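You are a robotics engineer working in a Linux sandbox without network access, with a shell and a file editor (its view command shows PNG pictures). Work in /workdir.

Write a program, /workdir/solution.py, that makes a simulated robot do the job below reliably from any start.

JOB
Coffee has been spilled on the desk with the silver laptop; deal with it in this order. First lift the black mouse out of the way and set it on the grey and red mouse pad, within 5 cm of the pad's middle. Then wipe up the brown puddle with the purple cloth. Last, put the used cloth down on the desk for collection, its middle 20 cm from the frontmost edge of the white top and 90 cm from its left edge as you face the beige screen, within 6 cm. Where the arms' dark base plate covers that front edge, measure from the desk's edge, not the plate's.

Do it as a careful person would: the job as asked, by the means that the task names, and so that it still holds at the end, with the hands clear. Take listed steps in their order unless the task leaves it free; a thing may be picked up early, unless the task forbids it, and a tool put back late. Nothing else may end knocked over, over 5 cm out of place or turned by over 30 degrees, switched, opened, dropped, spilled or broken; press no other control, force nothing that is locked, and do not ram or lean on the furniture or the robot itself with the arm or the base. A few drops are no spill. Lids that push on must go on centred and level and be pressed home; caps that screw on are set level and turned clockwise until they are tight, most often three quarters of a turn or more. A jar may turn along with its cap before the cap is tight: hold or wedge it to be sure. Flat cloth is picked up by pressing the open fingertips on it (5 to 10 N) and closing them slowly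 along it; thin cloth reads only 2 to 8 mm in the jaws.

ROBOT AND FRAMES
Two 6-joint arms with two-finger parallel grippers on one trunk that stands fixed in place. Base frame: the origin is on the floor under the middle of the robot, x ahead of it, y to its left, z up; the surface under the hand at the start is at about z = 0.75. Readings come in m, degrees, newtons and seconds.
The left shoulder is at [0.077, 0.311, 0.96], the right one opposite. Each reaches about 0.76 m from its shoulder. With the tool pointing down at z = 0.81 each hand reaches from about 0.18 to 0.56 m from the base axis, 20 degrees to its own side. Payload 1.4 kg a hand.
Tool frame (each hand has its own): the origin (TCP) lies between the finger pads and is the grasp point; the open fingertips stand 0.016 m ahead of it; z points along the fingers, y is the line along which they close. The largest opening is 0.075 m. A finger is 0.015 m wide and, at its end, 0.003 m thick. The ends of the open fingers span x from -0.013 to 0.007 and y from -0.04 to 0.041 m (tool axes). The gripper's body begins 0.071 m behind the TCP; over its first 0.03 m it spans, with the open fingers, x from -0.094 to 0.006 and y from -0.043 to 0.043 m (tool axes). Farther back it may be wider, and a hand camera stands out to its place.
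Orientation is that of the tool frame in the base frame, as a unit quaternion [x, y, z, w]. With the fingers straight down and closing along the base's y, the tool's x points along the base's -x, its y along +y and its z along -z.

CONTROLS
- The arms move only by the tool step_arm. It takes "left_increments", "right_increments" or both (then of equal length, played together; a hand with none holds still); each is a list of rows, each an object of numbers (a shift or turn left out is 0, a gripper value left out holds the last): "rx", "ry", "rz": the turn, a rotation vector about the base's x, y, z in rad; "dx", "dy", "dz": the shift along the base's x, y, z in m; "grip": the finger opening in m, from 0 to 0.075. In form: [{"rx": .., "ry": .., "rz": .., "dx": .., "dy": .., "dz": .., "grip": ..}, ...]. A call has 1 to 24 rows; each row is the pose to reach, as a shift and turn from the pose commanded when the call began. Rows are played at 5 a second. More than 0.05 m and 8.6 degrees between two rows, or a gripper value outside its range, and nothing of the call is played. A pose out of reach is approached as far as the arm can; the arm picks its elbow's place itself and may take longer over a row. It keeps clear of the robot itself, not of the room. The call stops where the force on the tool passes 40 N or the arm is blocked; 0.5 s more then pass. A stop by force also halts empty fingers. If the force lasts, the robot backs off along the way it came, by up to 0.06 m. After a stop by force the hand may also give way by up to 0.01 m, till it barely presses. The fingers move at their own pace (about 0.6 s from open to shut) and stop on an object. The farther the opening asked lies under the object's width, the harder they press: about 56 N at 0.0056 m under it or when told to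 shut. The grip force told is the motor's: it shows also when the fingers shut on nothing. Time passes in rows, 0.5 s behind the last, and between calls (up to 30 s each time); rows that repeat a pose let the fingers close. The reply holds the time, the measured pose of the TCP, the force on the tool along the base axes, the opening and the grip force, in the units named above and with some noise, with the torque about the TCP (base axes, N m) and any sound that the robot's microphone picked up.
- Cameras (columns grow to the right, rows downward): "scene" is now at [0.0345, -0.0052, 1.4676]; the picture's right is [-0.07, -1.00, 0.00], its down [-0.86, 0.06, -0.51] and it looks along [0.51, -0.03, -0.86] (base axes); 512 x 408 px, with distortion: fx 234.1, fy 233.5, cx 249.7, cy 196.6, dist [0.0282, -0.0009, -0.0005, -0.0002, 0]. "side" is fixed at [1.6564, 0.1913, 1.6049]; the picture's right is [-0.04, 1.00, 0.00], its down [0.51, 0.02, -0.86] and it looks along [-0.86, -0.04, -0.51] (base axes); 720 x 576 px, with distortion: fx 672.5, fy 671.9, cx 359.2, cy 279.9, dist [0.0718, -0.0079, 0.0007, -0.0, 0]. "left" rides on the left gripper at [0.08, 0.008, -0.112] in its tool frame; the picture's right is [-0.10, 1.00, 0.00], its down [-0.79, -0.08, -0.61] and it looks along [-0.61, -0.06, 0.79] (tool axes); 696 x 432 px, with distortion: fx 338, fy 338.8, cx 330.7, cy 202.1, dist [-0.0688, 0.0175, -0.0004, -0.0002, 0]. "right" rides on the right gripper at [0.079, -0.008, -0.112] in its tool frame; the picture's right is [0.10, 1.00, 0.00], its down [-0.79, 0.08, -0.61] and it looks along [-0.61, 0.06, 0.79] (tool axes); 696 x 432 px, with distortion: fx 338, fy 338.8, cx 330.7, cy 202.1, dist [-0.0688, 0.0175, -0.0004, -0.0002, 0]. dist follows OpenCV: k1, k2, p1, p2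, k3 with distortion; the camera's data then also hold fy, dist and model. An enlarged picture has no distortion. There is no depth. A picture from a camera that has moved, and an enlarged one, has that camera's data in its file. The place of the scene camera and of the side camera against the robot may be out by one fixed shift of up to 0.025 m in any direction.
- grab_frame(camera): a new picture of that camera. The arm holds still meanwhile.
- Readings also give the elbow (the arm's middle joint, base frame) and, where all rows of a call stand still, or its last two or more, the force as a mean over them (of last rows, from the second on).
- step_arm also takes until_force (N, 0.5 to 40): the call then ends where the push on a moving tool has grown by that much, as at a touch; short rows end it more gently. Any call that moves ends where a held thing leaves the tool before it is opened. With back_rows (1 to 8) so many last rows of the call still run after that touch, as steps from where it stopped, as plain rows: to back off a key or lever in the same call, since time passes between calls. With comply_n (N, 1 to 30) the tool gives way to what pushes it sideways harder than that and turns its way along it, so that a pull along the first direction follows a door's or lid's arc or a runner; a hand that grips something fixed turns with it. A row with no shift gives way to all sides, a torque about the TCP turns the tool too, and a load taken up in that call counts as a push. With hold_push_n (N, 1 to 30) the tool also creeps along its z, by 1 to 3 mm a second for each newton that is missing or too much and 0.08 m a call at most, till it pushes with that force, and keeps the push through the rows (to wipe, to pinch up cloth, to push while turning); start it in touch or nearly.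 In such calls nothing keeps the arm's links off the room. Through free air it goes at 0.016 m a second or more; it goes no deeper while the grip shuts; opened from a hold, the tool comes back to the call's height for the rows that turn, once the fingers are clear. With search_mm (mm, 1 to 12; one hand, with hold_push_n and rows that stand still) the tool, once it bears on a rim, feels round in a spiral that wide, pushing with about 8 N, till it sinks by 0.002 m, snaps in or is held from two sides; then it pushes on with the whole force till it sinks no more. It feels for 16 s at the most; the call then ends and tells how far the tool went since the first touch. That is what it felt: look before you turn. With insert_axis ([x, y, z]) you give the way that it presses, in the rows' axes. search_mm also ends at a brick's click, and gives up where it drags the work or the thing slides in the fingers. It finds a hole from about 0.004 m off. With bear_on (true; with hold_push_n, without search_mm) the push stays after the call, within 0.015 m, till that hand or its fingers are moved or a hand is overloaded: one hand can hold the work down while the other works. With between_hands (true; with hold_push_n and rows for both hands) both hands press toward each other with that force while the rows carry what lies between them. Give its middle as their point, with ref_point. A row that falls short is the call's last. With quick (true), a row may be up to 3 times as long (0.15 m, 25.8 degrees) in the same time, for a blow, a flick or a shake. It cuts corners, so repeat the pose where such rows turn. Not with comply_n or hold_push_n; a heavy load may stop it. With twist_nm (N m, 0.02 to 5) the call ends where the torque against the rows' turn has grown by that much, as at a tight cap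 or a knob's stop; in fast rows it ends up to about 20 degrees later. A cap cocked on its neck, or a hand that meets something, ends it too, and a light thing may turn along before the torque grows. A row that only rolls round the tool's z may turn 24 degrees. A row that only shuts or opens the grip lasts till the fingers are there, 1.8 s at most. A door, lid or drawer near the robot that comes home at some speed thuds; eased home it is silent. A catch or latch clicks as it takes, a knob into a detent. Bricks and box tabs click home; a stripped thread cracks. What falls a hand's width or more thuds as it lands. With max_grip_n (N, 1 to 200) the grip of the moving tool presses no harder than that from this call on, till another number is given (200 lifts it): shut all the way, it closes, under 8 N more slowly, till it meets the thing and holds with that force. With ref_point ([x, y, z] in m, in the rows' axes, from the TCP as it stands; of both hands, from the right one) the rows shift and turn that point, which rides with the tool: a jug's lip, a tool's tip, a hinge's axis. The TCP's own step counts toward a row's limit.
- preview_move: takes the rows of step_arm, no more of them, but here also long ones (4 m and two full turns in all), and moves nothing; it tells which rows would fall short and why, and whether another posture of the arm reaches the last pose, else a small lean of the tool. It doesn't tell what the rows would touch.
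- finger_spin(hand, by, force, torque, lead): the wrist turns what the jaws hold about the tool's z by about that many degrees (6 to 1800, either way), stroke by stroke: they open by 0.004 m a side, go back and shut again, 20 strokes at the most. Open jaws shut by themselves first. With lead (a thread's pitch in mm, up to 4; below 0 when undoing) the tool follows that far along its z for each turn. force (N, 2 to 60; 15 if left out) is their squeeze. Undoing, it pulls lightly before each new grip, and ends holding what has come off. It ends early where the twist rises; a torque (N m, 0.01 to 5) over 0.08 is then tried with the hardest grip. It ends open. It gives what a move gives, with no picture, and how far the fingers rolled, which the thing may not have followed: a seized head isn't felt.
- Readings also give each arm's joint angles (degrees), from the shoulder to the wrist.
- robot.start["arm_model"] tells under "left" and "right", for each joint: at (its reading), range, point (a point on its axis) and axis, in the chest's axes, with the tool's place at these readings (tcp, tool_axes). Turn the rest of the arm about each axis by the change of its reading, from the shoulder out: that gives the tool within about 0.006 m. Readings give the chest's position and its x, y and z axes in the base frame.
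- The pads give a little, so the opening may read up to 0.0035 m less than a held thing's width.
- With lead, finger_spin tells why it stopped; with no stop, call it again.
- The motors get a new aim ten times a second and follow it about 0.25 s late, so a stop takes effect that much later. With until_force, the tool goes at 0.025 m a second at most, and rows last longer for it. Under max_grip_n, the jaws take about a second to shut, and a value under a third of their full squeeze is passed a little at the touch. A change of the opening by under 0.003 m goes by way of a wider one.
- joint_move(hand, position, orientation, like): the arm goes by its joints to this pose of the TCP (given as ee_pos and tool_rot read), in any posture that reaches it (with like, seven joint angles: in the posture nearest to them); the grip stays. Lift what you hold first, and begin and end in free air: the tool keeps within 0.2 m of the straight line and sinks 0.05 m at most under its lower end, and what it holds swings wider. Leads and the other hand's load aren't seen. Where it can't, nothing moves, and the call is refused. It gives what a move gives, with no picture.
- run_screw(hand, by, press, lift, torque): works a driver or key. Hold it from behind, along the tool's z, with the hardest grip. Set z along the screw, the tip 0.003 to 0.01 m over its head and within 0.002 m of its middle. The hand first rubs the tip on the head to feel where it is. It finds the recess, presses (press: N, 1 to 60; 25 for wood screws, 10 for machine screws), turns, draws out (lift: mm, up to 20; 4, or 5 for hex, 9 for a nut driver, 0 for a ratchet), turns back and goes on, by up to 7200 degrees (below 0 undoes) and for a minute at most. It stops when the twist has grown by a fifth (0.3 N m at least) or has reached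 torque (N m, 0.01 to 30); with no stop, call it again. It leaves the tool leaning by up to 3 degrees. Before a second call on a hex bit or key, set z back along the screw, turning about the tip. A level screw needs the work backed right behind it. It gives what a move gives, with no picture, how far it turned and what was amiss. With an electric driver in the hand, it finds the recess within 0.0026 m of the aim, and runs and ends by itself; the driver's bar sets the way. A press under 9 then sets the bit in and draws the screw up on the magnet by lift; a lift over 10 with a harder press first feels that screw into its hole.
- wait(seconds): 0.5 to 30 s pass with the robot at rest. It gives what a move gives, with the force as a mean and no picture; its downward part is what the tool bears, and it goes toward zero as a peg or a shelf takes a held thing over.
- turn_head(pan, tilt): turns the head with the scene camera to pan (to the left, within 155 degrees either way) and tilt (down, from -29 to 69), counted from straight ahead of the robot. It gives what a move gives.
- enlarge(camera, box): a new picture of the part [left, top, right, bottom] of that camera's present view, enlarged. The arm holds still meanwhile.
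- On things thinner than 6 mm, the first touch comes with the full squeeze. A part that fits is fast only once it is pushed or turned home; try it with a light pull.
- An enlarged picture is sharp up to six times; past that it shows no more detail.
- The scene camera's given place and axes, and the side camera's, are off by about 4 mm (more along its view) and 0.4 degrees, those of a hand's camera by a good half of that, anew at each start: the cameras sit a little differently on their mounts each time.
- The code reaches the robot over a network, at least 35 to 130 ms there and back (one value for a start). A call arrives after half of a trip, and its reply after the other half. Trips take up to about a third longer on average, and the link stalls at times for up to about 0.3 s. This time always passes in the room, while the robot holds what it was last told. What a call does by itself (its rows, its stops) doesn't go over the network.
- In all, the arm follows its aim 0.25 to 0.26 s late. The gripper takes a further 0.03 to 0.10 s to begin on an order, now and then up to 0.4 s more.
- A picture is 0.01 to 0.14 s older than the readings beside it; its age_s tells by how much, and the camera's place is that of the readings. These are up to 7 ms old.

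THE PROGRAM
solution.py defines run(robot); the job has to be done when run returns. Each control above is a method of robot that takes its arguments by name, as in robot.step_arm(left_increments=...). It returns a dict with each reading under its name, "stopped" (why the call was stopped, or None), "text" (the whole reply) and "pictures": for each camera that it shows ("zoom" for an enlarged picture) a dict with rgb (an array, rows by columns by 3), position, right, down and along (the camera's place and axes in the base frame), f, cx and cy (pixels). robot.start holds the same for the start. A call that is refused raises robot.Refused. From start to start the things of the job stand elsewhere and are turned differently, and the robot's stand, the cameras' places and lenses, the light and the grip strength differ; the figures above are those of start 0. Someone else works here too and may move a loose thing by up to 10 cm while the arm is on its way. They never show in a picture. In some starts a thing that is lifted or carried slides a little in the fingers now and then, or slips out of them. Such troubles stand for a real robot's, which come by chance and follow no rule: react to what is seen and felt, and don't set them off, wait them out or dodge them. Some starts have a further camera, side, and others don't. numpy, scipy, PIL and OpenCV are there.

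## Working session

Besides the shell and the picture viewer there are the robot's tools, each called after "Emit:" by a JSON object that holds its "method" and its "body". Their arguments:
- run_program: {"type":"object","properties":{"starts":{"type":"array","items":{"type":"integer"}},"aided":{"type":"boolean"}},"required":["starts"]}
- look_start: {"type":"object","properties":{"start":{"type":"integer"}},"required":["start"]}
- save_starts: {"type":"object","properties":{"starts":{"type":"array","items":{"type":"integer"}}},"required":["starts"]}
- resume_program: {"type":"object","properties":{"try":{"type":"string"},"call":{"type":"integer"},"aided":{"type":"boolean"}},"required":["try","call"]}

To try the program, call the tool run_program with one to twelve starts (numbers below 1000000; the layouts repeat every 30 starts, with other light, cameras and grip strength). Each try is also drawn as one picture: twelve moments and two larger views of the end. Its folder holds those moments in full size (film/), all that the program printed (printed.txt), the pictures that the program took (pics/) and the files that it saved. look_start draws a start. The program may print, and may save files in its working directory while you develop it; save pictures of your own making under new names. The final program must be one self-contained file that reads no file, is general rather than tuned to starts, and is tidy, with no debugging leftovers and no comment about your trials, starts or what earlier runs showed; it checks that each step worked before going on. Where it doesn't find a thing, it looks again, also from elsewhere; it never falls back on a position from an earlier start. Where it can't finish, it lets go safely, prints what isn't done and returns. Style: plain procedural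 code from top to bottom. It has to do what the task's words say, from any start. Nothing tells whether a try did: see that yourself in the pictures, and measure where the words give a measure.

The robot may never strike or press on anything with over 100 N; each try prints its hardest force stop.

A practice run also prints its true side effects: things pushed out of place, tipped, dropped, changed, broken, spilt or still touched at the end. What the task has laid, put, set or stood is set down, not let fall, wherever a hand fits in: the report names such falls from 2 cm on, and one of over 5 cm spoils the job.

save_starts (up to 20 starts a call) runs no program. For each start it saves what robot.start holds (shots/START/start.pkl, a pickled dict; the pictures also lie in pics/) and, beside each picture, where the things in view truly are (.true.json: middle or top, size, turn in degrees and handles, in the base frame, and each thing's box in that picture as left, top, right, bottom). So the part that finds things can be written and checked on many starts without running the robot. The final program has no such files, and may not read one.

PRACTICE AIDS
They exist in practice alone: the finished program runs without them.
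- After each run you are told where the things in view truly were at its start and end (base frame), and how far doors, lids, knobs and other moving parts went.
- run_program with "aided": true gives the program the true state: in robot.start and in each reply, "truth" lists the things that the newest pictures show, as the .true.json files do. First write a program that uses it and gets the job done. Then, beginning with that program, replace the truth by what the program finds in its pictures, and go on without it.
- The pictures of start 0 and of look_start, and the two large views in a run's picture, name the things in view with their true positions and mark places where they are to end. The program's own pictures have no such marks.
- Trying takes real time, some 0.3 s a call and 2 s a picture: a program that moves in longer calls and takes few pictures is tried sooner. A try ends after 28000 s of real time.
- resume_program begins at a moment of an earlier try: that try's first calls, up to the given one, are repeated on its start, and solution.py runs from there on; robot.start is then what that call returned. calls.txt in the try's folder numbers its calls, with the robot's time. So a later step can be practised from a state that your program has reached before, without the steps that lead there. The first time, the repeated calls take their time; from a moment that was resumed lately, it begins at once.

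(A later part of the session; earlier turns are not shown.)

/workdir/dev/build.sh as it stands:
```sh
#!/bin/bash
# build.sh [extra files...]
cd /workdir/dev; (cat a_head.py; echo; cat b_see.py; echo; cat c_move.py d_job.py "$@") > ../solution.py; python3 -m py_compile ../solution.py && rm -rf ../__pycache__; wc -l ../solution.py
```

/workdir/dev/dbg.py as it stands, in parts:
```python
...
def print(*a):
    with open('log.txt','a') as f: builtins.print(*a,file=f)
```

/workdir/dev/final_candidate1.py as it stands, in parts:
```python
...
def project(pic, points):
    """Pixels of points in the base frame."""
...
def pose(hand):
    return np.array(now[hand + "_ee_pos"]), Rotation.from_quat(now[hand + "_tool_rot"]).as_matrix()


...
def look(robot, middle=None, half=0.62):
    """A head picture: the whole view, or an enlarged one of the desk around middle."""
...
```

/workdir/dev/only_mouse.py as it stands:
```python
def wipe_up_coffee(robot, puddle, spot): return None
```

```bash
cd /workdir; for s in 25 22 28; do echo == $s; ls runs/016_start$s/pics | grep png | tr '\n' ' '; echo; awk '{printf "%s:%s%s ",$1,$2,($4=="step_arm"?"":"["$4"]")}' runs/016_start$s/calls.txt; echo; grep -v ' s [a-z_]*$' runs/016_start$s/calls.txt; done; ls runs/016_start25 runs/016_start25/film
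```

```text
== 25
000_left.png 000_right.png 000_scene.png 000_side.png 005_scene.png 006_scene.png 007_zoom.png 011_scene.png 012_scene.png 016_scene.png 017_zoom.png 018_zoom.png 020_left.png 023_left.png 037_zoom.png 038_zoom.png 042_left.png 044_left.png 058_zoom.png 059_zoom.png 063_left.png 065_left.png 087_zoom.png 088_zoom.png 089_zoom.png 090_zoom.png 091_zoom.png 095_zoom.png 123_zoom.png 137_zoom.png 152_zoom.png 163_zoom.png 164_zoom.png 165_zoom.png 
1:1.7 2:4.0 3:5.3[turn_head] 4:5.3[grab_frame] 5:5.4[grab_frame] 6:5.6[enlarge] 7:9.4 8:11.1[turn_head] 9:11.1[grab_frame] 10:11.2[grab_frame] 11:15.1 12:16.8[turn_head] 13:16.9[grab_frame] 14:16.9[enlarge] 15:17.4[enlarge] 16:21.5 17:21.6[grab_frame] 18:23.6 19:23.7[grab_frame] 20:25.0 21:25.8 22:27.0 23:28.0 24:28.7 25:29.5 26:31.1 27:33.5 28:34.2 29:37.6 30:38.8 31:38.8[enlarge] 32:39.2[enlarge] 33:43.2 34:43.9 35:44.0[grab_frame] 36:46.0 37:46.1[grab_frame] 38:47.4 39:48.5 40:49.5 41:50.2 42:51.0 43:52.4 44:54.8 45:56.3 46:59.5 47:61.1 48:61.1[enlarge] 49:61.5[enlarge] 50:65.3 51:66.1 52:66.1[grab_frame] 53:68.2 54:68.2[grab_frame] 55:69.5 56:70.7 57:71.7 58:72.4 59:73.2 60:74.8 61:76.1 62:77.4 63:79.0 64:80.6 65:82.0 66:83.1 67:83.9 68:84.7 69:85.8 70:87.7 71:91.8 72:91.9[enlarge] 73:92.3[enlarge] 74:93.2[enlarge] 75:93.4[enlarge] 76:93.6[enlarge] 77:97.1 78:98.4 79:98.5[enlarge] 80:99.4 81:100.7 82:104.2 83:105.4 84:106.7 85:109.9 86:111.3 87:113.0 88:117.2 89:119.6 90:121.3 91:122.1 92:123.0 93:123.7 94:124.6 95:125.5 96:126.2 97:127.6 98:132.9 99:134.3 100:135.9 101:138.2 102:138.3[enlarge] 103:140.9 104:142.6 105:143.4 106:144.2 107:144.9 108:145.7 109:147.1 110:152.4 111:153.8 112:155.3 113:157.9 114:158.0[enlarge] 115:160.3 116:162.1 117:162.9 118:163.6 119:164.4 120:165.2 121:165.9 122:167.3 123:172.6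 124:174.0 125:175.8 126:178.1 127:178.2[enlarge] 128:179.5 129:181.6 130:182.4 131:183.2 132:183.9 133:184.7 134:186.4 135:188.2 136:191.4 137:191.4[enlarge] 138:191.6[enlarge] 139:191.9[enlarge] 
== 22
000_left.png 000_right.png 000_scene.png 000_side.png 004_scene.png 005_scene.png 006_zoom.png 010_scene.png 011_scene.png 015_scene.png 016_zoom.png 017_zoom.png 019_left.png 022_left.png 040_zoom.png 041_zoom.png 045_left.png 047_left.png 063_zoom.png 065_zoom.png 069_left.png 071_left.png 096_zoom.png 097_zoom.png 102_left.png 104_left.png 137_zoom.png 138_zoom.png 139_zoom.png 140_zoom.png 141_zoom.png 142_zoom.png 145_zoom.png 170_zoom.png 185_zoom.png 200_zoom.png 212_zoom.png 213_zoom.png 214_zoom.png 215_zoom.png 
1:1.6 2:3.6 3:4.9[turn_head] 4:5.0[grab_frame] 5:5.1[grab_frame] 6:5.4[enlarge] 7:9.3 8:11.0[turn_head] 9:11.1[grab_frame] 10:11.2[grab_frame] 11:14.9 12:16.6[turn_head] 13:16.7[grab_frame] 14:16.8[enlarge] 15:17.2[enlarge] 16:21.7 17:21.8[grab_frame] 18:23.9 19:23.9[grab_frame] 20:25.2 21:26.4 22:27.4 23:28.2 24:29.0 25:30.8 26:32.2 27:33.4 28:35.0 29:37.2 30:38.6 31:42.6 32:43.8 33:43.8[enlarge] 34:44.2[enlarge] 35:48.9 36:49.7 37:49.8[grab_frame] 38:51.9 39:52.0[grab_frame] 40:53.5 41:54.3 42:55.5 43:56.5 44:57.3 45:58.1 46:59.6 47:61.0 48:63.2 49:64.8 50:68.6 51:69.8 52:69.8[enlarge] 53:70.2[enlarge] 54:74.9 55:75.7 56:75.8[grab_frame] 57:77.9 58:78.0[grab_frame] 59:79.5 60:80.3 61:81.1 62:82.3 63:83.2 64:84.2 65:85.0 66:86.0 67:86.8 68:87.8 69:89.0 70:89.8 71:90.6 72:92.2 73:93.6 74:94.8 75:96.0 76:97.4 77:101.2 78:102.4 79:102.5[enlarge] 80:103.0[enlarge] 81:107.9 82:108.7 83:108.8[grab_frame] 84:110.6 85:110.7[grab_frame] 86:112.0 87:113.2 88:114.0 89:114.8 90:115.6 91:116.6 92:117.6 93:118.4 94:119.2 95:120.9 96:122.3 97:123.5 98:124.3 99:125.9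 100:127.5 101:129.1 102:130.7 103:132.3 104:133.8 105:134.9 106:136.1 107:136.9 108:137.7 109:138.7 110:139.9 111:141.7 112:146.1 113:146.2[enlarge] 114:146.7[enlarge] 115:147.5[enlarge] 116:148.3[enlarge] 117:148.5[enlarge] 118:148.8[enlarge] 119:151.9 120:153.3 121:153.3[enlarge] 122:154.5 123:155.3 124:156.1 125:157.5 126:160.8 127:162.2 128:164.0 129:168.2 130:170.6 131:172.6 132:173.4 133:174.2 134:175.0 135:175.8 136:176.6 137:178.0 138:183.4 139:184.8 140:186.3 141:188.7 142:188.8[enlarge] 143:191.4 144:193.2 145:194.0 146:194.8 147:195.6 148:196.4 149:197.2 150:198.6 151:204.0 152:205.4 153:207.0 154:209.4 155:209.4[enlarge] 156:212.1 157:214.0 158:214.8 159:215.5 160:216.3 161:217.1 162:218.1 163:219.5 164:224.9 165:226.3 166:227.9 167:230.3 168:230.4[enlarge] 169:231.6 170:233.8 171:234.6 172:235.4 173:236.2 174:237.0 175:243.0 176:244.6 177:248.0 178:249.2 179:249.3[enlarge] 180:249.5[enlarge] 181:249.9[enlarge] 182:250.6[enlarge] 
== 28
000_left.png 000_right.png 000_scene.png 000_side.png 005_scene.png 006_scene.png 007_zoom.png 011_scene.png 012_scene.png 016_scene.png 017_zoom.png 018_zoom.png 022_left.png 024_left.png 055_zoom.png 056_zoom.png 057_zoom.png 058_zoom.png 059_zoom.png 063_zoom.png 097_zoom.png 113_zoom.png 130_zoom.png 142_zoom.png 146_zoom.png 170_zoom.png 171_zoom.png 172_zoom.png 
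1:1.6 2:4.0 3:5.1[turn_head] 4:5.2[grab_frame] 5:5.3[grab_frame] 6:5.6[enlarge] 7:9.3 8:11.1[turn_head] 9:11.2[grab_frame] 10:11.2[grab_frame] 11:15.2 12:16.9[turn_head] 13:17.0[grab_frame] 14:17.1[enlarge] 15:17.6[enlarge] 16:23.7 17:24.5 18:24.6[grab_frame] 19:26.4 20:26.6[grab_frame] 21:27.9 22:28.7 23:29.5 24:30.7 25:31.8 26:32.5 27:33.4 28:34.4 29:35.2 30:36.0 31:36.8 32:38.4 33:39.8 34:41.0 35:42.6 36:44.4 37:46.0 38:47.2 39:48.6 40:49.4 41:50.2 42:51.4 43:53.2 44:57.4 45:57.5[enlarge] 46:57.9[enlarge] 47:58.7[enlarge] 48:58.9[enlarge] 49:59.2[enlarge] 50:62.7 51:64.1 52:64.2[enlarge] 53:65.1 54:65.9 55:66.7 56:67.7 57:68.6 58:69.4 59:70.2 60:71.0 61:72.4 62:80.6 63:82.1 64:84.1 65:88.2 66:90.8 67:92.6 68:93.3 69:94.2 70:95.0 71:95.8 72:96.6 73:97.4 74:98.8 75:104.2 76:105.7 77:107.5 78:109.9 79:110.0[enlarge] 80:112.6 81:114.4 82:115.2 83:116.0 84:116.8 85:117.6 86:118.4 87:119.2 88:120.6 89:126.0 90:127.4 91:129.1 92:131.5 93:131.6[enlarge] 94:134.0 95:135.8 96:136.6 97:137.4 98:138.2 99:139.1 100:139.9 101:140.7 102:142.1 103:147.5 104:148.9 105:150.5 106:152.9 107:153.0[enlarge] 108:154.3 109:156.5 110:157.3 111:158.1 112:158.9 113:159.7 114:170.7 115:172.5 116:175.7 117:175.8[enlarge] 118:179.5 119:180.9 120:181.0[enlarge] 121:181.9 122:182.7 123:183.5 124:184.3 125:185.1 126:185.9 127:186.7 128:187.5 129:188.9 130:192.5 131:193.9 132:195.9 133:196.7 134:198.9 135:199.7 136:200.5 137:201.4 138:202.2 139:204.1 140:205.8 141:209.1 142:209.2[enlarge] 143:209.3[enlarge] 144:209.8[enlarge] 
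runs/016_start25:
calls.txt
film
film.png
pics
printed.txt
solution.py

runs/016_start25/film:
00_0s.png
01_5s.png
02_11s.png
03_24s.png
04_43s.png
05_61s.png
06_72s.png
07_92s.png
08_110s.png
09_133s.png
10_162s.png
11_192s.png
```

View /workdir/runs/016_start25/film.png

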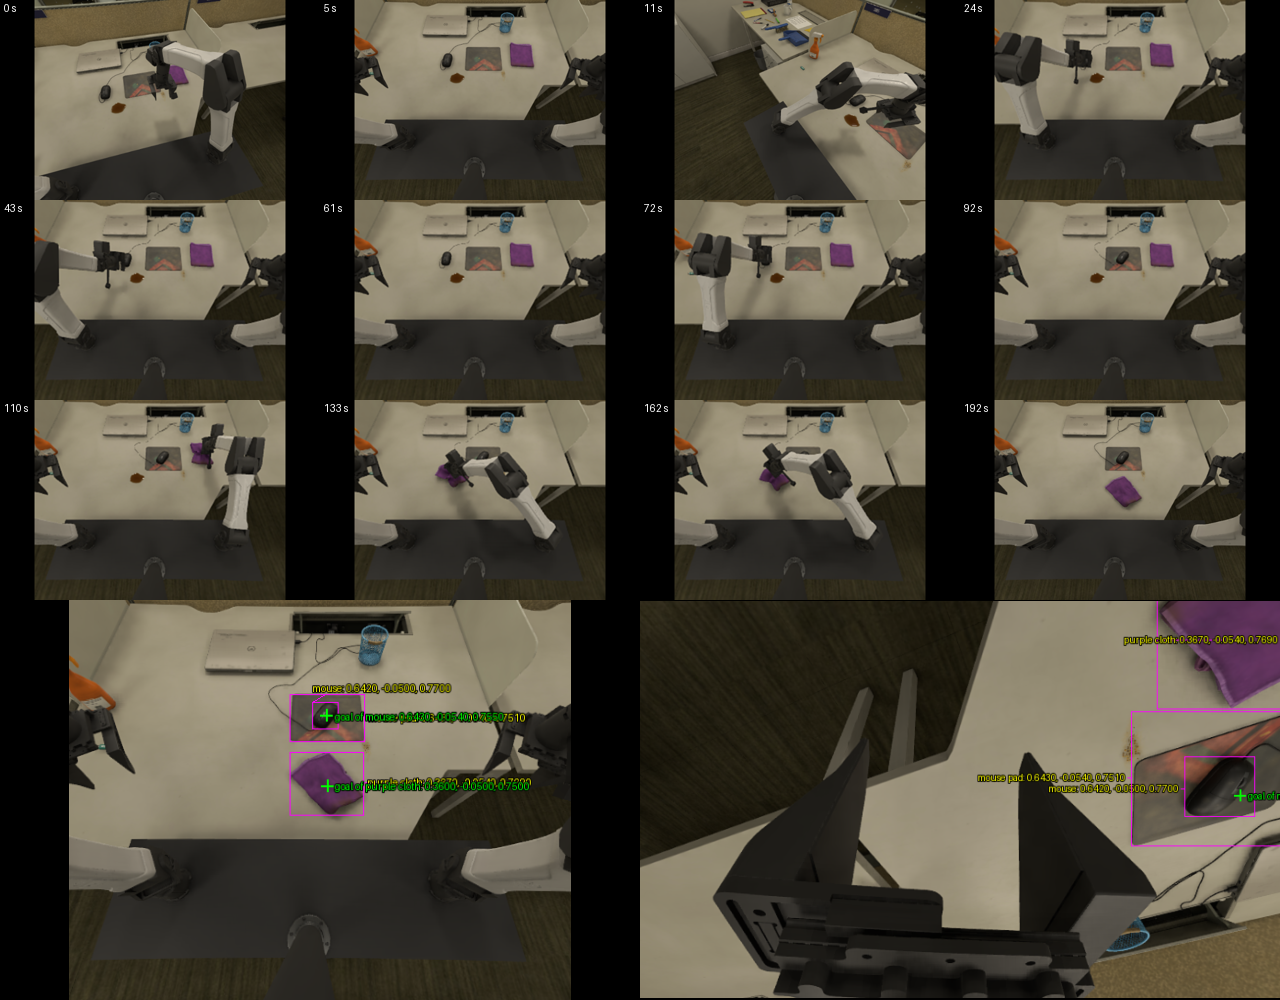

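```bash
cd /workdir/dev; cat > snap.py <<'E'

_pm=pick_mouse
def pick_mouse(robot,hand,*a):
    r=_pm(robot,hand,*a)
    robot.grab_frame(camera=hand)
    if 'side' in robot.start['pictures']:
        c=project(robot.start['pictures']['side'],pose(hand)[0])
        robot.enlarge(camera='side',box=np.r_[c-[70,56],c+[70,56]].astype(int).tolist())
    look(robot,pose(hand)[0],0.15)
    return r
E
./build.sh trace.py only_mouse.py snap.py; python3 - <<'E'
import cv2,numpy as np
def r(s,ns): return np.hstack([cv2.resize((255*(cv2.imread(f'../runs/016_start{s}/pics/{n}.png')/255.)**.7).astype(np.uint8),(400,300)) for n in ns])
cv2.imwrite('/tmp/m.png',np.vstack([r(25,('018_zoom','038_zoom','059_zoom','088_zoom')),r(25,('023_left','044_left','065_left','065_left')),r(22,('017_zoom','041_zoom','065_zoom','097_zoom')),r(22,('022_left','047_left','071_left','104_left'))]))
E
```

```text
1080 ../solution.py
```

Emit:
{"method": "run_program", "body": {"starts": [22,25,52,55]}}

```text
start 22: the program ran to its end; ended at 56 s after 46 calls; force stops 0; side effects: none; picture: runs/017_start22/film.png
truly, at the start (base frame, m): mouse middle [0.679, 0.14, 0.768], turned -79.0 degrees; mouse pad middle [0.593, -0.104, 0.751], its own corners [[0.488, 0.023, 0.752], [0.488, -0.23, 0.752], [0.699, -0.23, 0.752], [0.699, 0.022, 0.752]], 100% lying open; purple cloth middle [0.622, -0.383, 0.757], its own corners [[0.722, -0.468, 0.752], [0.724, -0.463, 0.755], [0.723, -0.459, 0.759], [0.71, -0.468, 0.763]], 26% lying open; desk front strip top [0.246, 0.245, 0.75], turned -90.0 degrees; USB stick middle [0.45, 0.644, 0.754], turned 0.0 degrees; surface cleaner bottle trigger middle [0.641, 0.671, 0.93], turned to -0.0 degrees (shut 0.0, open 20.0); surface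 cleaner bottle middle [0.63, 0.7, 0.862], turned 110.0 degrees
truly, at the end (base frame, m): mouse middle [0.593, -0.097, 0.77], turned -131.0 degrees; mouse pad middle [0.593, -0.104, 0.751], its own corners [[0.488, 0.023, 0.752], [0.488, -0.23, 0.752], [0.699, -0.23, 0.752], [0.699, 0.022, 0.752]], 100% lying open; purple cloth middle [0.622, -0.383, 0.757], its own corners [[0.722, -0.468, 0.752], [0.724, -0.463, 0.755], [0.723, -0.459, 0.759], [0.71, -0.468, 0.763]], 26% lying open; desk front strip top [0.246, 0.245, 0.75], turned -90.0 degrees; USB stick middle [0.45, 0.644, 0.754], turned 0.0 degrees
truly, parts that move: surface cleaner bottle trigger turns from 0 (shut) to 20 (open) degrees: -0 at the start, -0 to -0 on the way, -0 at the end; right mouse button turns from 0 (shut) to 2 (open) degrees: -0 at the start, -0 to -0 on the way, -0 at the end; scroll wheel turns from 0 (shut) to 360 (open) degrees: 0 at the start, 0 to 0 on the way, 0 at the end; left mouse button turns from 0 (shut) to 2 (open) degrees: -0 at the start, -0 to -0 on the way, -0 at the end; laptop lid turns from 0 (shut) to 130 (open) degrees: -0 at the start, -0 to -0 on the way, -0 at the end
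Not done: the coffee is not all wiped up, and the cloth may not be at the collection spot.

start 25: the program ran to its end; ended at 52 s after 45 calls; force stops 0; side effects: none; picture: runs/017_start25/film.png
truly, at the start (base frame, m): mouse middle [0.619, 0.205, 0.768], turned 84.0 degrees; mouse pad middle [0.643, -0.054, 0.751], its own corners [[0.538, 0.073, 0.752], [0.538, -0.18, 0.752], [0.749, -0.18, 0.752], [0.749, 0.072, 0.752]], 100% lying open; purple cloth middle [0.672, -0.333, 0.757], its own corners [[0.772, -0.418, 0.752], [0.774, -0.413, 0.755], [0.773, -0.409, 0.759], [0.76, -0.418, 0.763]], 26% lying open; desk front strip top [0.296, 0.295, 0.75], turned -90.0 degrees; USB stick middle [0.5, 0.694, 0.754], turned 0.0 degrees; surface cleaner bottle trigger middle [0.691, 0.721, 0.93], turned to -0.0 degrees (shut 0.0, open 20.0); right mouse button middle [0.589, 0.223, 0.773], turned to -0.0 degrees (shut 0.0, open 2.0); scroll wheel middle [0.588, 0.208, 0.774], turned to 0.0 degrees (shut 0.0, open 360.0); surface cleaner bottle middle [0.68, 0.75, 0.862], turned 110.0 degrees; left mouse button middle [0.586, 0.195, 0.774], turned to -0.0 degrees (shut 0.0, open 2.0)
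truly, at the end (base frame, m): mouse middle [0.644, -0.053, 0.77], turned 58.0 degrees; mouse pad middle [0.643, -0.054, 0.751], its own corners [[0.538, 0.073, 0.752], [0.538, -0.18, 0.752], [0.749, -0.18, 0.752], [0.749, 0.072, 0.752]], 100% lying open; purple cloth middle [0.672, -0.333, 0.757], its own corners [[0.772, -0.418, 0.752], [0.774, -0.413, 0.755], [0.773, -0.409, 0.759], [0.76, -0.418, 0.763]], 26% lying open; desk front strip top [0.296, 0.295, 0.75], turned -90.0 degrees
truly, parts that move: surface cleaner bottle trigger turns from 0 (shut) to 20 (open) degrees: -0 at the start, -0 to -0 on the way, -0 at the end; right mouse button turns from 0 (shut) to 2 (open) degrees: -0 at the start, -0 to -0 on the way, -0 at the end; scroll wheel turns from 0 (shut) to 360 (open) degrees: 0 at the start, 0 to 0 on the way, 0 at the end; left mouse button turns from 0 (shut) to 2 (open) degrees: -0 at the start, -0 to -0 on the way, -0 at the end; laptop lid turns from 0 (shut) to 130 (open) degrees: -0 at the start, -0 to -0 on the way, -0 at the end
Not done: the coffee is not all wiped up, and the cloth may not be at the collection spot.

start 52: the program ran to its end; ended at 54 s after 44 calls; force stops 0; side effects: none; picture: runs/017_start52/film.png
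truly, at the start (base frame, m): mouse middle [0.679, 0.14, 0.768], turned -79.0 degrees; mouse pad middle [0.593, -0.104, 0.751], its own corners [[0.488, 0.023, 0.752], [0.488, -0.23, 0.752], [0.699, -0.23, 0.752], [0.699, 0.022, 0.752]], 100% lying open; purple cloth middle [0.622, -0.383, 0.757], its own corners [[0.722, -0.468, 0.752], [0.724, -0.463, 0.755], [0.723, -0.459, 0.759], [0.71, -0.468, 0.763]], 26% lying open; desk front strip top [0.246, 0.245, 0.75], turned -90.0 degrees; USB stick middle [0.45, 0.644, 0.754], turned 0.0 degrees; surface cleaner bottle trigger middle [0.641, 0.671, 0.93], turned to -0.0 degrees (shut 0.0, open 20.0)
truly, at the end (base frame, m): mouse middle [0.597, -0.101, 0.77], turned -129.0 degrees; mouse pad middle [0.593, -0.104, 0.751], its own corners [[0.488, 0.023, 0.752], [0.488, -0.23, 0.752], [0.699, -0.23, 0.752], [0.699, 0.022, 0.752]], 100% lying open; purple cloth middle [0.622, -0.383, 0.757], its own corners [[0.722, -0.468, 0.752], [0.724, -0.463, 0.755], [0.723, -0.459, 0.759], [0.71, -0.468, 0.763]], 26% lying open; desk front strip top [0.246, 0.245, 0.75], turned -90.0 degrees; USB stick middle [0.45, 0.644, 0.754], turned 0.0 degrees
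truly, parts that move: surface cleaner bottle trigger turns from 0 (shut) to 20 (open) degrees: -0 at the start, -0 to -0 on the way, -0 at the end; right mouse button turns from 0 (shut) to 2 (open) degrees: -0 at the start, -0 to -0 on the way, -0 at the end; scroll wheel turns from 0 (shut) to 360 (open) degrees: 0 at the start, 0 to 0 on the way, -0 at the end; left mouse button turns from 0 (shut) to 2 (open) degrees: -0 at the start, -0 to -0 on the way, -0 at the end; laptop lid turns from 0 (shut) to 130 (open) degrees: -0 at the start, -0 to -0 on the way, -0 at the end
Not done: the coffee is not all wiped up, and the cloth may not be at the collection spot.

start 55: the program ran to its end; ended at 54 s after 47 calls; force stops 0; side effects: none; picture: runs/017_start55/film.png
truly, at the start (base frame, m): mouse middle [0.619, 0.205, 0.768], turned 84.0 degrees; mouse pad middle [0.643, -0.054, 0.751], its own corners [[0.538, 0.073, 0.752], [0.538, -0.18, 0.752], [0.749, -0.18, 0.752], [0.749, 0.072, 0.752]], 100% lying open; purple cloth middle [0.672, -0.333, 0.757], its own corners [[0.772, -0.418, 0.752], [0.774, -0.413, 0.755], [0.773, -0.409, 0.759], [0.76, -0.418, 0.763]], 26% lying open; desk front strip top [0.296, 0.295, 0.75], turned -90.0 degrees; USB stick middle [0.5, 0.694, 0.754], turned 0.0 degrees; left mouse button middle [0.586, 0.195, 0.774], turned to -0.0 degrees (shut 0.0, open 2.0)
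truly, at the end (base frame, m): mouse middle [0.646, -0.054, 0.77], turned 57.0 degrees; mouse pad middle [0.643, -0.054, 0.751], its own corners [[0.538, 0.073, 0.752], [0.538, -0.18, 0.752], [0.749, -0.18, 0.752], [0.749, 0.072, 0.752]], 100% lying open; purple cloth middle [0.672, -0.333, 0.757], its own corners [[0.772, -0.418, 0.752], [0.774, -0.413, 0.755], [0.773, -0.409, 0.759], [0.76, -0.418, 0.763]], 26% lying open; desk front strip top [0.296, 0.295, 0.75], turned -90.0 degrees
truly, parts that move: left mouse button turns from 0 (shut) to 2 (open) degrees: -0 at the start, -0 to -0 on the way, -0 at the end; right mouse button turns from 0 (shut) to 2 (open) degrees: -0 at the start, -0 to -0 on the way, -0 at the end; scroll wheel turns from 0 (shut) to 360 (open) degrees: 0 at the start, 0 to 0 on the way, 0 at the end; laptop lid turns from 0 (shut) to 130 (open) degrees: -0 at the start, -0 to -0 on the way, -0 at the end
Not done: the coffee is not all wiped up, and the cloth may not be at the collection spot.
```

View /tmp/m.png

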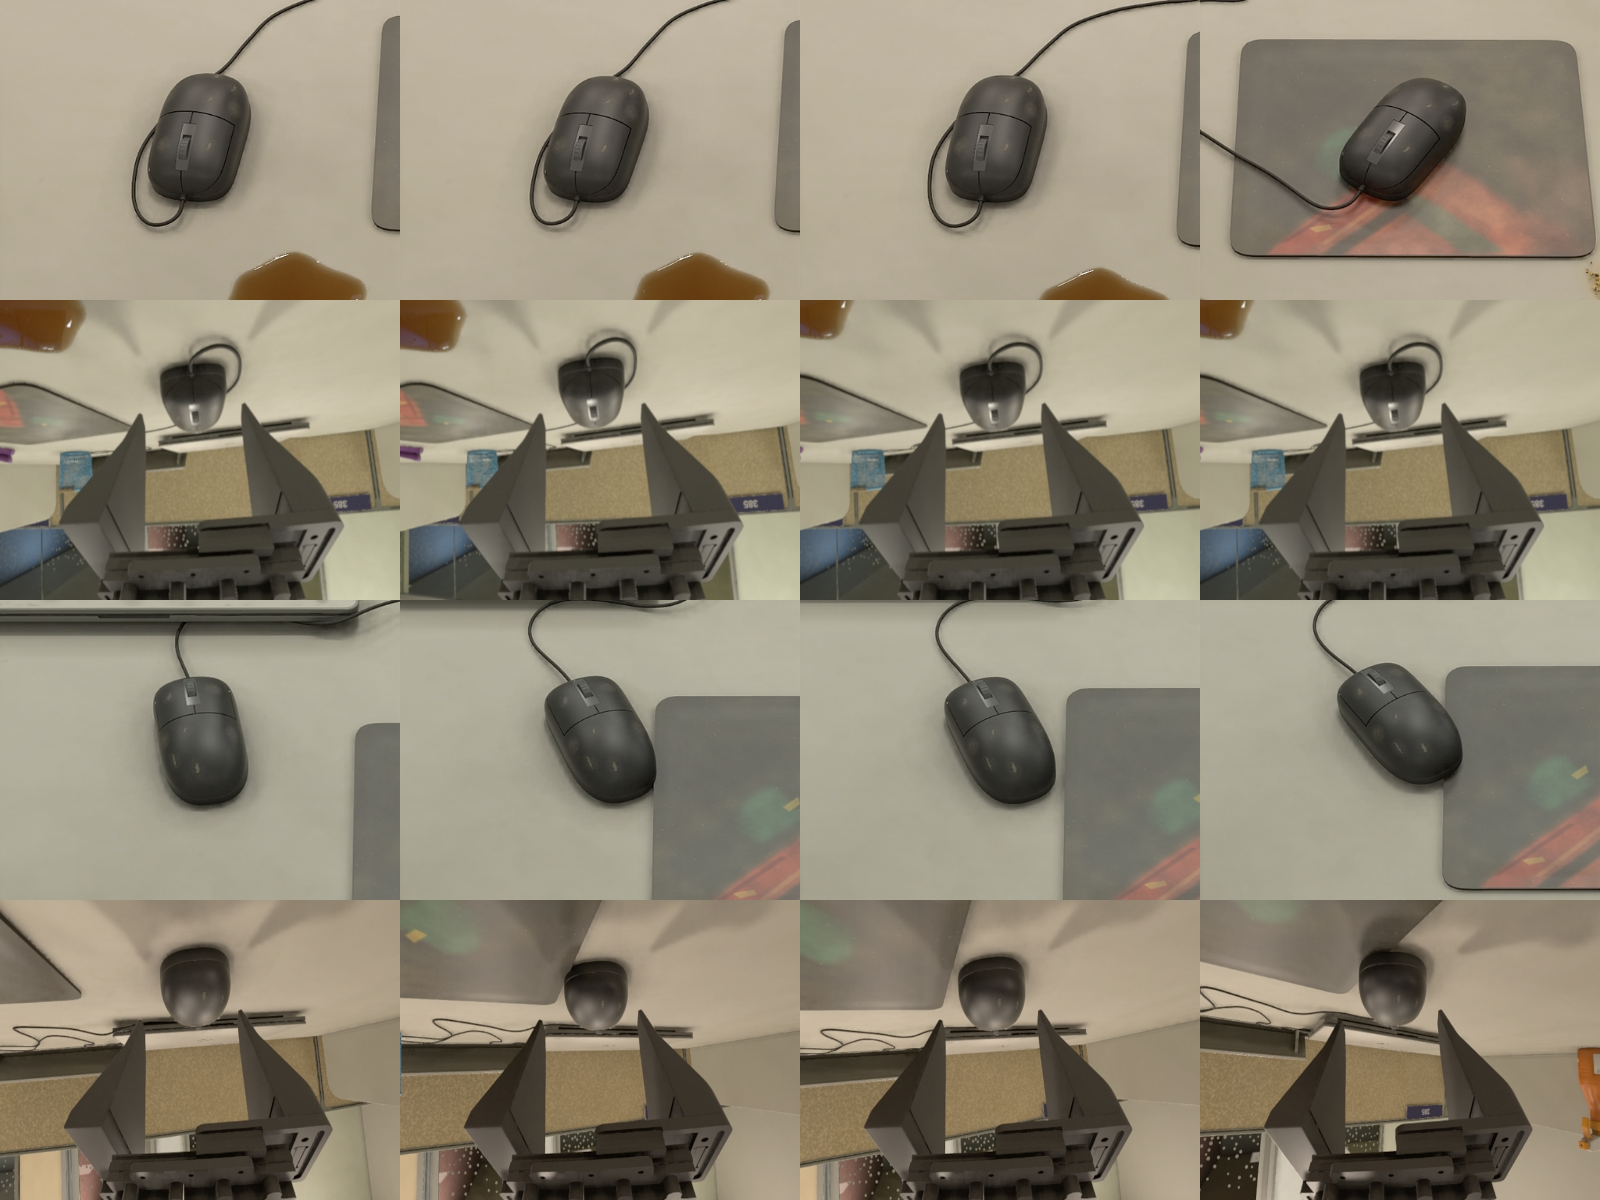

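```bash
cd /workdir; cat > solution.py <<'E'
def show(r):
    print([l for l in r["text"].split("\n") if not l.startswith(("right","chest","head","left_elbow","left_moment","left_tool"))])
def run(robot):
    show(robot.start)
    robot.grab_frame(camera="left")
    show(robot.wait(seconds=0.5))
    show(robot.wait(seconds=1.0))
    robot.grab_frame(camera="left")
E
grep -h -A1 '<< touch_down' runs/01[0-7]_*/log.txt | grep 'n=2' | grep -o 'gap=0.0[0-6][0-9]* gf=[0-9.]*' | sort | uniq -c | awk '{printf "%s %s; ",$2,$3}'
```

```text
gap=0.0598 gf=28.4; gap=0.0603 gf=27.0; gap=0.0603 gf=27.5; gap=0.0603 gf=29.1; gap=0.0604 gf=27.7; gap=0.0604 gf=27.8; gap=0.0605 gf=26.2; gap=0.0605 gf=26.4; gap=0.0605 gf=27.3; gap=0.0605 gf=27.5; gap=0.0605 gf=28.0; gap=0.0605 gf=28.3; gap=0.0606 gf=29.1; gap=0.0607 gf=26.1; gap=0.0608 gf=26.8; gap=0.0608 gf=27.6; gap=0.061 gf=26.8; gap=0.061 gf=27.7; gap=0.061 gf=28.3; gap=0.0612 gf=27.2; gap=0.0612 gf=28.1; gap=0.0612 gf=29.7; gap=0.0613 gf=26.7; gap=0.0613 gf=29.7; gap=0.0613 gf=29.8; gap=0.0614 gf=29.8; gap=0.0617 gf=28.3; gap=0.0617 gf=31.0; gap=0.0618 gf=27.9; gap=0.0618 gf=29.3; gap=0.0618 gf=31.1; gap=0.0619 gf=26.0; gap=0.0619 gf=27.1; gap=0.062 gf=26.4; gap=0.062 gf=28.9; gap=0.062 gf=29.3; gap=0.062 gf=30.3; gap=0.0621 gf=28.0; gap=0.0621 gf=28.1; gap=0.0621 gf=29.0; gap=0.0621 gf=30.9; gap=0.0622 gf=25.6; gap=0.0622 gf=25.9; gap=0.0622 gf=26.1; gap=0.0622 gf=26.8; gap=0.0622 gf=27.3; gap=0.0622 gf=27.6; gap=0.0622 gf=28.5; gap=0.0622 gf=28.8; gap=0.0622 gf=29.5; gap=0.0623 gf=28.3; gap=0.0623 gf=28.7; gap=0.0623 gf=28.8; gap=0.0623 gf=29.1; gap=0.0623 gf=30.5; gap=0.0624 gf=28.8; gap=0.0624 gf=28.9; gap=0.0625 gf=29.0; 
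```

Emit:
{"method": "resume_program", "body": {"try": "016_start25", "call": 26}}

```text
start 25: the program ran to its end; ended at 34 s after 4 calls; force stops 0; side effects: mouse is still touched; picture: runs/018_start25/film.png
truly, at the start (base frame, m): mouse middle [0.619, 0.205, 0.768], turned 84.0 degrees; mouse pad middle [0.643, -0.054, 0.751], its own corners [[0.538, 0.073, 0.752], [0.538, -0.18, 0.752], [0.749, -0.18, 0.752], [0.749, 0.072, 0.752]], 100% lying open; purple cloth middle [0.672, -0.333, 0.757], its own corners [[0.772, -0.418, 0.752], [0.774, -0.413, 0.755], [0.773, -0.409, 0.759], [0.76, -0.418, 0.763]], 26% lying open; desk front strip top [0.296, 0.295, 0.75], turned -90.0 degrees; USB stick middle [0.5, 0.694, 0.754], turned 0.0 degrees; surface cleaner bottle trigger middle [0.691, 0.721, 0.93], turned to -0.0 degrees (shut 0.0, open 20.0); right mouse button middle [0.589, 0.223, 0.773], turned to -0.0 degrees (shut 0.0, open 2.0); scroll wheel middle [0.588, 0.208, 0.774], turned to 0.0 degrees (shut 0.0, open 360.0); surface cleaner bottle middle [0.68, 0.75, 0.862], turned 110.0 degrees; left mouse button middle [0.586, 0.195, 0.774], turned to -0.0 degrees (shut 0.0, open 2.0)
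truly, at the end (base frame, m): mouse middle [0.62, 0.207, 0.768], turned 83.0 degrees; mouse pad middle [0.643, -0.054, 0.751], its own corners [[0.538, 0.073, 0.752], [0.538, -0.18, 0.752], [0.749, -0.18, 0.752], [0.749, 0.072, 0.752]], 100% lying open; purple cloth middle [0.672, -0.333, 0.757], its own corners [[0.772, -0.418, 0.752], [0.774, -0.413, 0.755], [0.773, -0.409, 0.759], [0.76, -0.418, 0.763]], 26% lying open; desk front strip top [0.296, 0.295, 0.75], turned -90.0 degrees; scroll wheel middle [0.59, 0.211, 0.774], turned to 0.0 degrees (shut 0.0, open 360.0); left mouse button middle [0.587, 0.198, 0.774], turned to -0.0 degrees (shut 0.0, open 2.0); right mouse button middle [0.591, 0.226, 0.773], turned to -0.0 degrees (shut 0.0, open 2.0); laptop lid middle [0.977, 0.25, 0.768], turned to -0.0 degrees (shut 0.0, open 130.0); laptop middle [0.977, 0.25, 0.757], turned -90.0 degrees; mouse cord middle [0.946, 0.005, 0.739]
truly, parts that move: surface cleaner bottle trigger turns from 0 (shut) to 20 (open) degrees: -0 at the start, -0 to -0 on the way, -0 at the end; right mouse button turns from 0 (shut) to 2 (open) degrees: -0 at the start, -0 to -0 on the way, -0 at the end; scroll wheel turns from 0 (shut) to 360 (open) degrees: 0 at the start, 0 to 0 on the way, 0 at the end; left mouse button turns from 0 (shut) to 2 (open) degrees: -0 at the start, -0 to -0 on the way, -0 at the end; laptop lid turns from 0 (shut) to 130 (open) degrees: -0 at the start, -0 to -0 on the way, -0 at the end
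['time_s: 31.1', 'left_ee_pos: [0.597, 0.2106, 0.7643]', 'left_force: [-3.9, 0.5, 3.4]', 'left_mean force: [-4.94, 0.24, 4.23]', 'left_finger_gap: 0.0612', 'left_finger_force: 29.9', 'left_joint angles: [10.0, 48.7, 0.0, 97.3, -11.2, 92.8, 3.4]', "left joints allow a turn about the tool's z of: [120.0, -110.0]"]
['time_s: 32.2', 'left_ee_pos: [0.5971, 0.2106, 0.7643]', 'left_force: [-2.6, -0.4, 3.8]', 'left_mean force: [-2.51, 0.29, 3.83]', 'left_finger_gap: 0.0612', 'left_finger_force: 29.7', 'left_joint angles: [10.0, 48.7, 0.0, 97.4, -11.3, 92.8, 3.4]']
['time_s: 33.7', 'left_ee_pos: [0.5972, 0.2106, 0.7643]', 'left_force: [-3.3, -0.3, 3.2]', 'left_mean force: [-3.11, 0.39, 3.86]', 'left_finger_gap: 0.0612', 'left_finger_force: 29.8', 'left_joint angles: [10.0, 48.7, 0.0, 97.4, -11.3, 92.8, 3.4]']
```

Emit:
{"method": "resume_program", "body": {"try": "016_start25", "call": 27}}

```text
start 25: the program ran to its end; ended at 35 s after 4 calls; force stops 0; side effects: mouse is still touched; picture: runs/019_start25/film.png
truly, at the start (base frame, m): mouse middle [0.619, 0.205, 0.768], turned 84.0 degrees; mouse pad middle [0.643, -0.054, 0.751], its own corners [[0.538, 0.073, 0.752], [0.538, -0.18, 0.752], [0.749, -0.18, 0.752], [0.749, 0.072, 0.752]], 100% lying open; purple cloth middle [0.672, -0.333, 0.757], its own corners [[0.772, -0.418, 0.752], [0.774, -0.413, 0.755], [0.773, -0.409, 0.759], [0.76, -0.418, 0.763]], 26% lying open; desk front strip top [0.296, 0.295, 0.75], turned -90.0 degrees; USB stick middle [0.5, 0.694, 0.754], turned 0.0 degrees; surface cleaner bottle trigger middle [0.691, 0.721, 0.93], turned to -0.0 degrees (shut 0.0, open 20.0); right mouse button middle [0.589, 0.223, 0.773], turned to -0.0 degrees (shut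 0.0, open 2.0); scroll wheel middle [0.588, 0.208, 0.774], turned to 0.0 degrees (shut 0.0, open 360.0); surface cleaner bottle middle [0.68, 0.75, 0.862], turned 110.0 degrees; left mouse button middle [0.586, 0.195, 0.774], turned to -0.0 degrees (shut 0.0, open 2.0)
truly, at the end (base frame, m): mouse middle [0.611, 0.209, 0.777], turned 83.0 degrees; mouse pad middle [0.643, -0.054, 0.751], its own corners [[0.538, 0.073, 0.752], [0.538, -0.18, 0.752], [0.749, -0.18, 0.752], [0.749, 0.072, 0.752]], 100% lying open; purple cloth middle [0.672, -0.333, 0.757], its own corners [[0.772, -0.418, 0.752], [0.774, -0.413, 0.755], [0.773, -0.409, 0.759], [0.76, -0.418, 0.763]], 26% lying open; desk front strip top [0.296, 0.295, 0.75], turned -90.0 degrees; scroll wheel middle [0.58, 0.213, 0.784], turned to 0.0 degrees (shut 0.0, open 360.0); left mouse button middle [0.578, 0.2, 0.784], turned to -0.0 degrees (shut 0.0, open 2.0); right mouse button middle [0.582, 0.227, 0.783], turned to -0.0 degrees (shut 0.0, open 2.0); laptop lid middle [0.977, 0.25, 0.768], turned to -0.0 degrees (shut 0.0, open 130.0); laptop middle [0.977, 0.25, 0.757], turned -90.0 degrees; mouse cord middle [0.945, 0.004, 0.739]
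truly, parts that move: surface cleaner bottle trigger turns from 0 (shut) to 20 (open) degrees: -0 at the start, -0 to -0 on the way, -0 at the end; right mouse button turns from 0 (shut) to 2 (open) degrees: -0 at the start, -0 to -0 on the way, -0 at the end; scroll wheel turns from 0 (shut) to 360 (open) degrees: 0 at the start, 0 to 0 on the way, 0 at the end; left mouse button turns from 0 (shut) to 2 (open) degrees: -0 at the start, -0 to -0 on the way, -0 at the end; laptop lid turns from 0 (shut) to 130 (open) degrees: -0 at the start, -0 to -0 on the way, -0 at the end
['time_s: 32.4', 'left_ee_pos: [0.5879, 0.2124, 0.7753]', 'left_force: [5.2, -1.1, -4.9]', 'left_finger_gap: 0.0614', 'left_finger_force: 29.9', 'left_joint angles: [10.0, 46.2, 0.0, 97.4, -6.3, 92.8, 3.4]', "left joints allow a turn about the tool's z of: [120.0, -110.0]"]
['time_s: 33.5', 'left_ee_pos: [0.5878, 0.2123, 0.7751]', 'left_force: [2.7, -0.6, -3.6]', 'left_mean force: [2.75, -0.69, -3.63]', 'left_finger_gap: 0.0614', 'left_finger_force: 29.6', 'left_joint angles: [10.0, 46.2, 0.0, 97.4, -6.3, 92.8, 3.4]']
['time_s: 35.1', 'left_ee_pos: [0.5878, 0.2123, 0.7752]', 'left_force: [2.8, -0.7, -3.7]', 'left_mean force: [2.46, -0.58, -3.6]', 'left_finger_gap: 0.0614', 'left_finger_force: 29.4', 'left_joint angles: [10.0, 46.2, 0.0, 97.4, -6.3, 92.8, 3.4]']
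```

Emit:
{"method": "resume_program", "body": {"try": "016_start22", "call": 28}}

```text
start 22: the program ran to its end; ended at 38 s after 4 calls; force stops 0; side effects: mouse is still touched; picture: runs/020_start22/film.png
truly, at the start (base frame, m): mouse middle [0.679, 0.14, 0.768], turned -79.0 degrees; mouse pad middle [0.593, -0.104, 0.751], its own corners [[0.488, 0.023, 0.752], [0.488, -0.23, 0.752], [0.699, -0.23, 0.752], [0.699, 0.022, 0.752]], 100% lying open; purple cloth middle [0.622, -0.383, 0.757], its own corners [[0.722, -0.468, 0.752], [0.724, -0.463, 0.755], [0.723, -0.459, 0.759], [0.71, -0.468, 0.763]], 26% lying open; desk front strip top [0.246, 0.245, 0.75], turned -90.0 degrees; USB stick middle [0.45, 0.644, 0.754], turned 0.0 degrees; surface cleaner bottle trigger middle [0.641, 0.671, 0.93], turned to -0.0 degrees (shut 0.0, open 20.0); surface cleaner bottle middle [0.63, 0.7, 0.862], turned 110.0 degrees
truly, at the end (base frame, m): mouse middle [0.662, 0.093, 0.802], turned -88.0 degrees; mouse pad middle [0.593, -0.104, 0.751], its own corners [[0.488, 0.023, 0.752], [0.488, -0.23, 0.752], [0.699, -0.23, 0.752], [0.699, 0.022, 0.752]], 100% lying open; purple cloth middle [0.622, -0.383, 0.757], its own corners [[0.722, -0.468, 0.752], [0.724, -0.463, 0.755], [0.723, -0.459, 0.759], [0.71, -0.468, 0.763]], 26% lying open; desk front strip top [0.246, 0.245, 0.75], turned -90.0 degrees; scroll wheel middle [0.694, 0.095, 0.807], turned to 0.0 degrees (shut 0.0, open 360.0); left mouse button middle [0.694, 0.108, 0.805], turned to -0.0 degrees (shut 0.0, open 2.0); right mouse button middle [0.695, 0.08, 0.806], turned to -0.0 degrees (shut 0.0, open 2.0); laptop lid middle [0.927, 0.2, 0.768], turned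 to -0.0 degrees (shut 0.0, open 130.0); laptop middle [0.927, 0.2, 0.757], turned -90.0 degrees; mouse plug middle [0.991, 0.014, 0.758], turned 0.0 degrees; mouse cord middle [0.956, -0.097, 0.74]; pen cup middle [0.902, -0.286, 0.8], turned -90.0 degrees
truly, parts that move: surface cleaner bottle trigger turns from 0 (shut) to 20 (open) degrees: -0 at the start, -0 to -0 on the way, -0 at the end; right mouse button turns from 0 (shut) to 2 (open) degrees: -0 at the start, -0 to -0 on the way, -0 at the end; scroll wheel turns from 0 (shut) to 360 (open) degrees: 0 at the start, 0 to 0 on the way, 0 at the end; left mouse button turns from 0 (shut) to 2 (open) degrees: -0 at the start, -0 to -0 on the way, -0 at the end; laptop lid turns from 0 (shut) to 130 (open) degrees: -0 at the start, -0 to -0 on the way, -0 at the end
['time_s: 35.0', 'left_ee_pos: [0.6646, 0.0907, 0.8046]', 'left_force: [-4.9, 2.3, -2.9]', 'left_finger_gap: 0.0619', 'left_finger_force: 30.9', 'left_joint angles: [21.4, 68.6, 0.0, 45.1, 25.6, 104.7, 22.8]', "left joints allow a turn about the tool's z of: [140.0, -90.0]"]
['time_s: 36.2', 'left_ee_pos: [0.6647, 0.0905, 0.8049]', 'left_force: [-2.5, 1.6, -3.0]', 'left_mean force: [-2.27, 1.22, -2.19]', 'left_finger_gap: 0.0619', 'left_finger_force: 32.0', 'left_joint angles: [21.4, 68.6, 0.0, 45.1, 25.6, 104.7, 22.8]']
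['time_s: 37.8', 'left_ee_pos: [0.6647, 0.0904, 0.8051]', 'left_force: [-2.3, 1.4, -3.0]', 'left_mean force: [-2.38, 1.3, -2.55]', 'left_finger_gap: 0.0619', 'left_finger_force: 31.5', 'left_joint angles: [21.4, 68.6, 0.0, 45.1, 25.6, 104.7, 22.7]']
```

Emit:
{"method": "resume_program", "body": {"try": "016_start28", "call": 114}}

```text
start 28: the program ran to its end; ended at 174 s after 4 calls; force stops 0; side effects: purple cloth is still touched; picture: runs/021_start28/film.png
truly, at the start (base frame, m): mouse middle [0.608, 0.281, 0.768], turned 21.0 degrees; mouse pad middle [0.643, -0.054, 0.751], its own corners [[0.538, 0.073, 0.752], [0.538, -0.18, 0.752], [0.749, -0.18, 0.752], [0.749, 0.072, 0.752]], 100% lying open; purple cloth middle [0.672, -0.333, 0.757], its own corners [[0.772, -0.418, 0.752], [0.774, -0.413, 0.755], [0.773, -0.409, 0.759], [0.76, -0.418, 0.763]], 26% lying open; desk front strip top [0.296, 0.295, 0.75], turned -90.0 degrees; USB stick middle [0.5, 0.694, 0.754], turned 0.0 degrees; left mouse button middle [0.585, 0.306, 0.774], turned to -0.0 degrees (shut 0.0, open 2.0); scroll wheel middle [0.597, 0.31, 0.774], turned to 0.0 degrees (shut 0.0, open 360.0); right mouse button middle [0.611, 0.316, 0.773], turned to -0.0 degrees (shut 0.0, open 2.0); surface cleaner bottle trigger middle [0.691, 0.721, 0.93], turned to -0.0 degrees (shut 0.0, open 20.0); surface cleaner bottle middle [0.68, 0.75, 0.862], turned 110.0 degrees
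truly, at the end (base frame, m): mouse middle [0.639, -0.054, 0.77], turned 58.0 degrees; mouse pad middle [0.643, -0.054, 0.751], its own corners [[0.538, 0.073, 0.752], [0.538, -0.18, 0.752], [0.749, -0.18, 0.752], [0.749, 0.072, 0.752]], 100% lying open; purple cloth middle [0.365, -0.036, 0.774], its own corners [[0.4, -0.01, 0.752], [0.47, -0.043, 0.752], [0.485, -0.036, 0.752], [0.481, -0.046, 0.755]], 17% lying open; desk front strip top [0.296, 0.295, 0.75], turned -90.0 degrees; left mouse button middle [0.606, -0.049, 0.776], turned to -0.0 degrees (shut 0.0, open 2.0); scroll wheel middle [0.613, -0.038, 0.777], turned to 0.0 degrees (shut 0.0, open 360.0); right mouse button middle [0.621, -0.025, 0.775], turned to -0.0 degrees (shut 0.0, open 2.0)
truly, parts that move: left mouse button turns from 0 (shut) to 2 (open) degrees: -0 at the start, -0 to -0 on the way, -0 at the end; scroll wheel turns from 0 (shut) to 360 (open) degrees: 0 at the start, 0 to 0 on the way, 0 at the end; right mouse button turns from 0 (shut) to 2 (open) degrees: -0 at the start, -0 to -0 on the way, -0 at the end; surface cleaner bottle trigger turns from 0 (shut) to 20 (open) degrees: -0 at the start, -0 to -0 on the way, -0 at the end; laptop lid turns from 0 (shut) to 130 (open) degrees: -0 at the start, -0 to -0 on the way, -0 at the end
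['time_s: 170.7', 'left_ee_pos: [0.2529, 0.4014, 1.0104]', 'left_force: [0.2, -0.9, 0.9]', 'left_mean force: [0.61, 0.12, -0.02]', 'left_finger_gap: 0.075', 'left_finger_force: 0.2', 'left_joint angles: [-27.9, -2.4, 0.0, 100.0, 81.9, 89.8, 0.0]']
['time_s: 171.9', 'left_ee_pos: [0.2529, 0.4014, 1.0104]', 'left_force: [1.0, 0.1, 0.3]', 'left_mean force: [0.7, -0.06, -0.13]', 'left_finger_gap: 0.075', 'left_finger_force: 0.1', 'left_joint angles: [-27.9, -2.4, 0.0, 100.0, 81.9, 89.8, 0.0]']
['time_s: 173.5', 'left_ee_pos: [0.2529, 0.4014, 1.0104]', 'left_force: [0.7, 0.3, -0.4]', 'left_mean force: [0.75, 0.31, -0.29]', 'left_finger_gap: 0.075', 'left_finger_force: 0.0', 'left_joint angles: [-27.9, -2.4, 0.0, 100.0, 81.9, 89.8, 0.0]']
```

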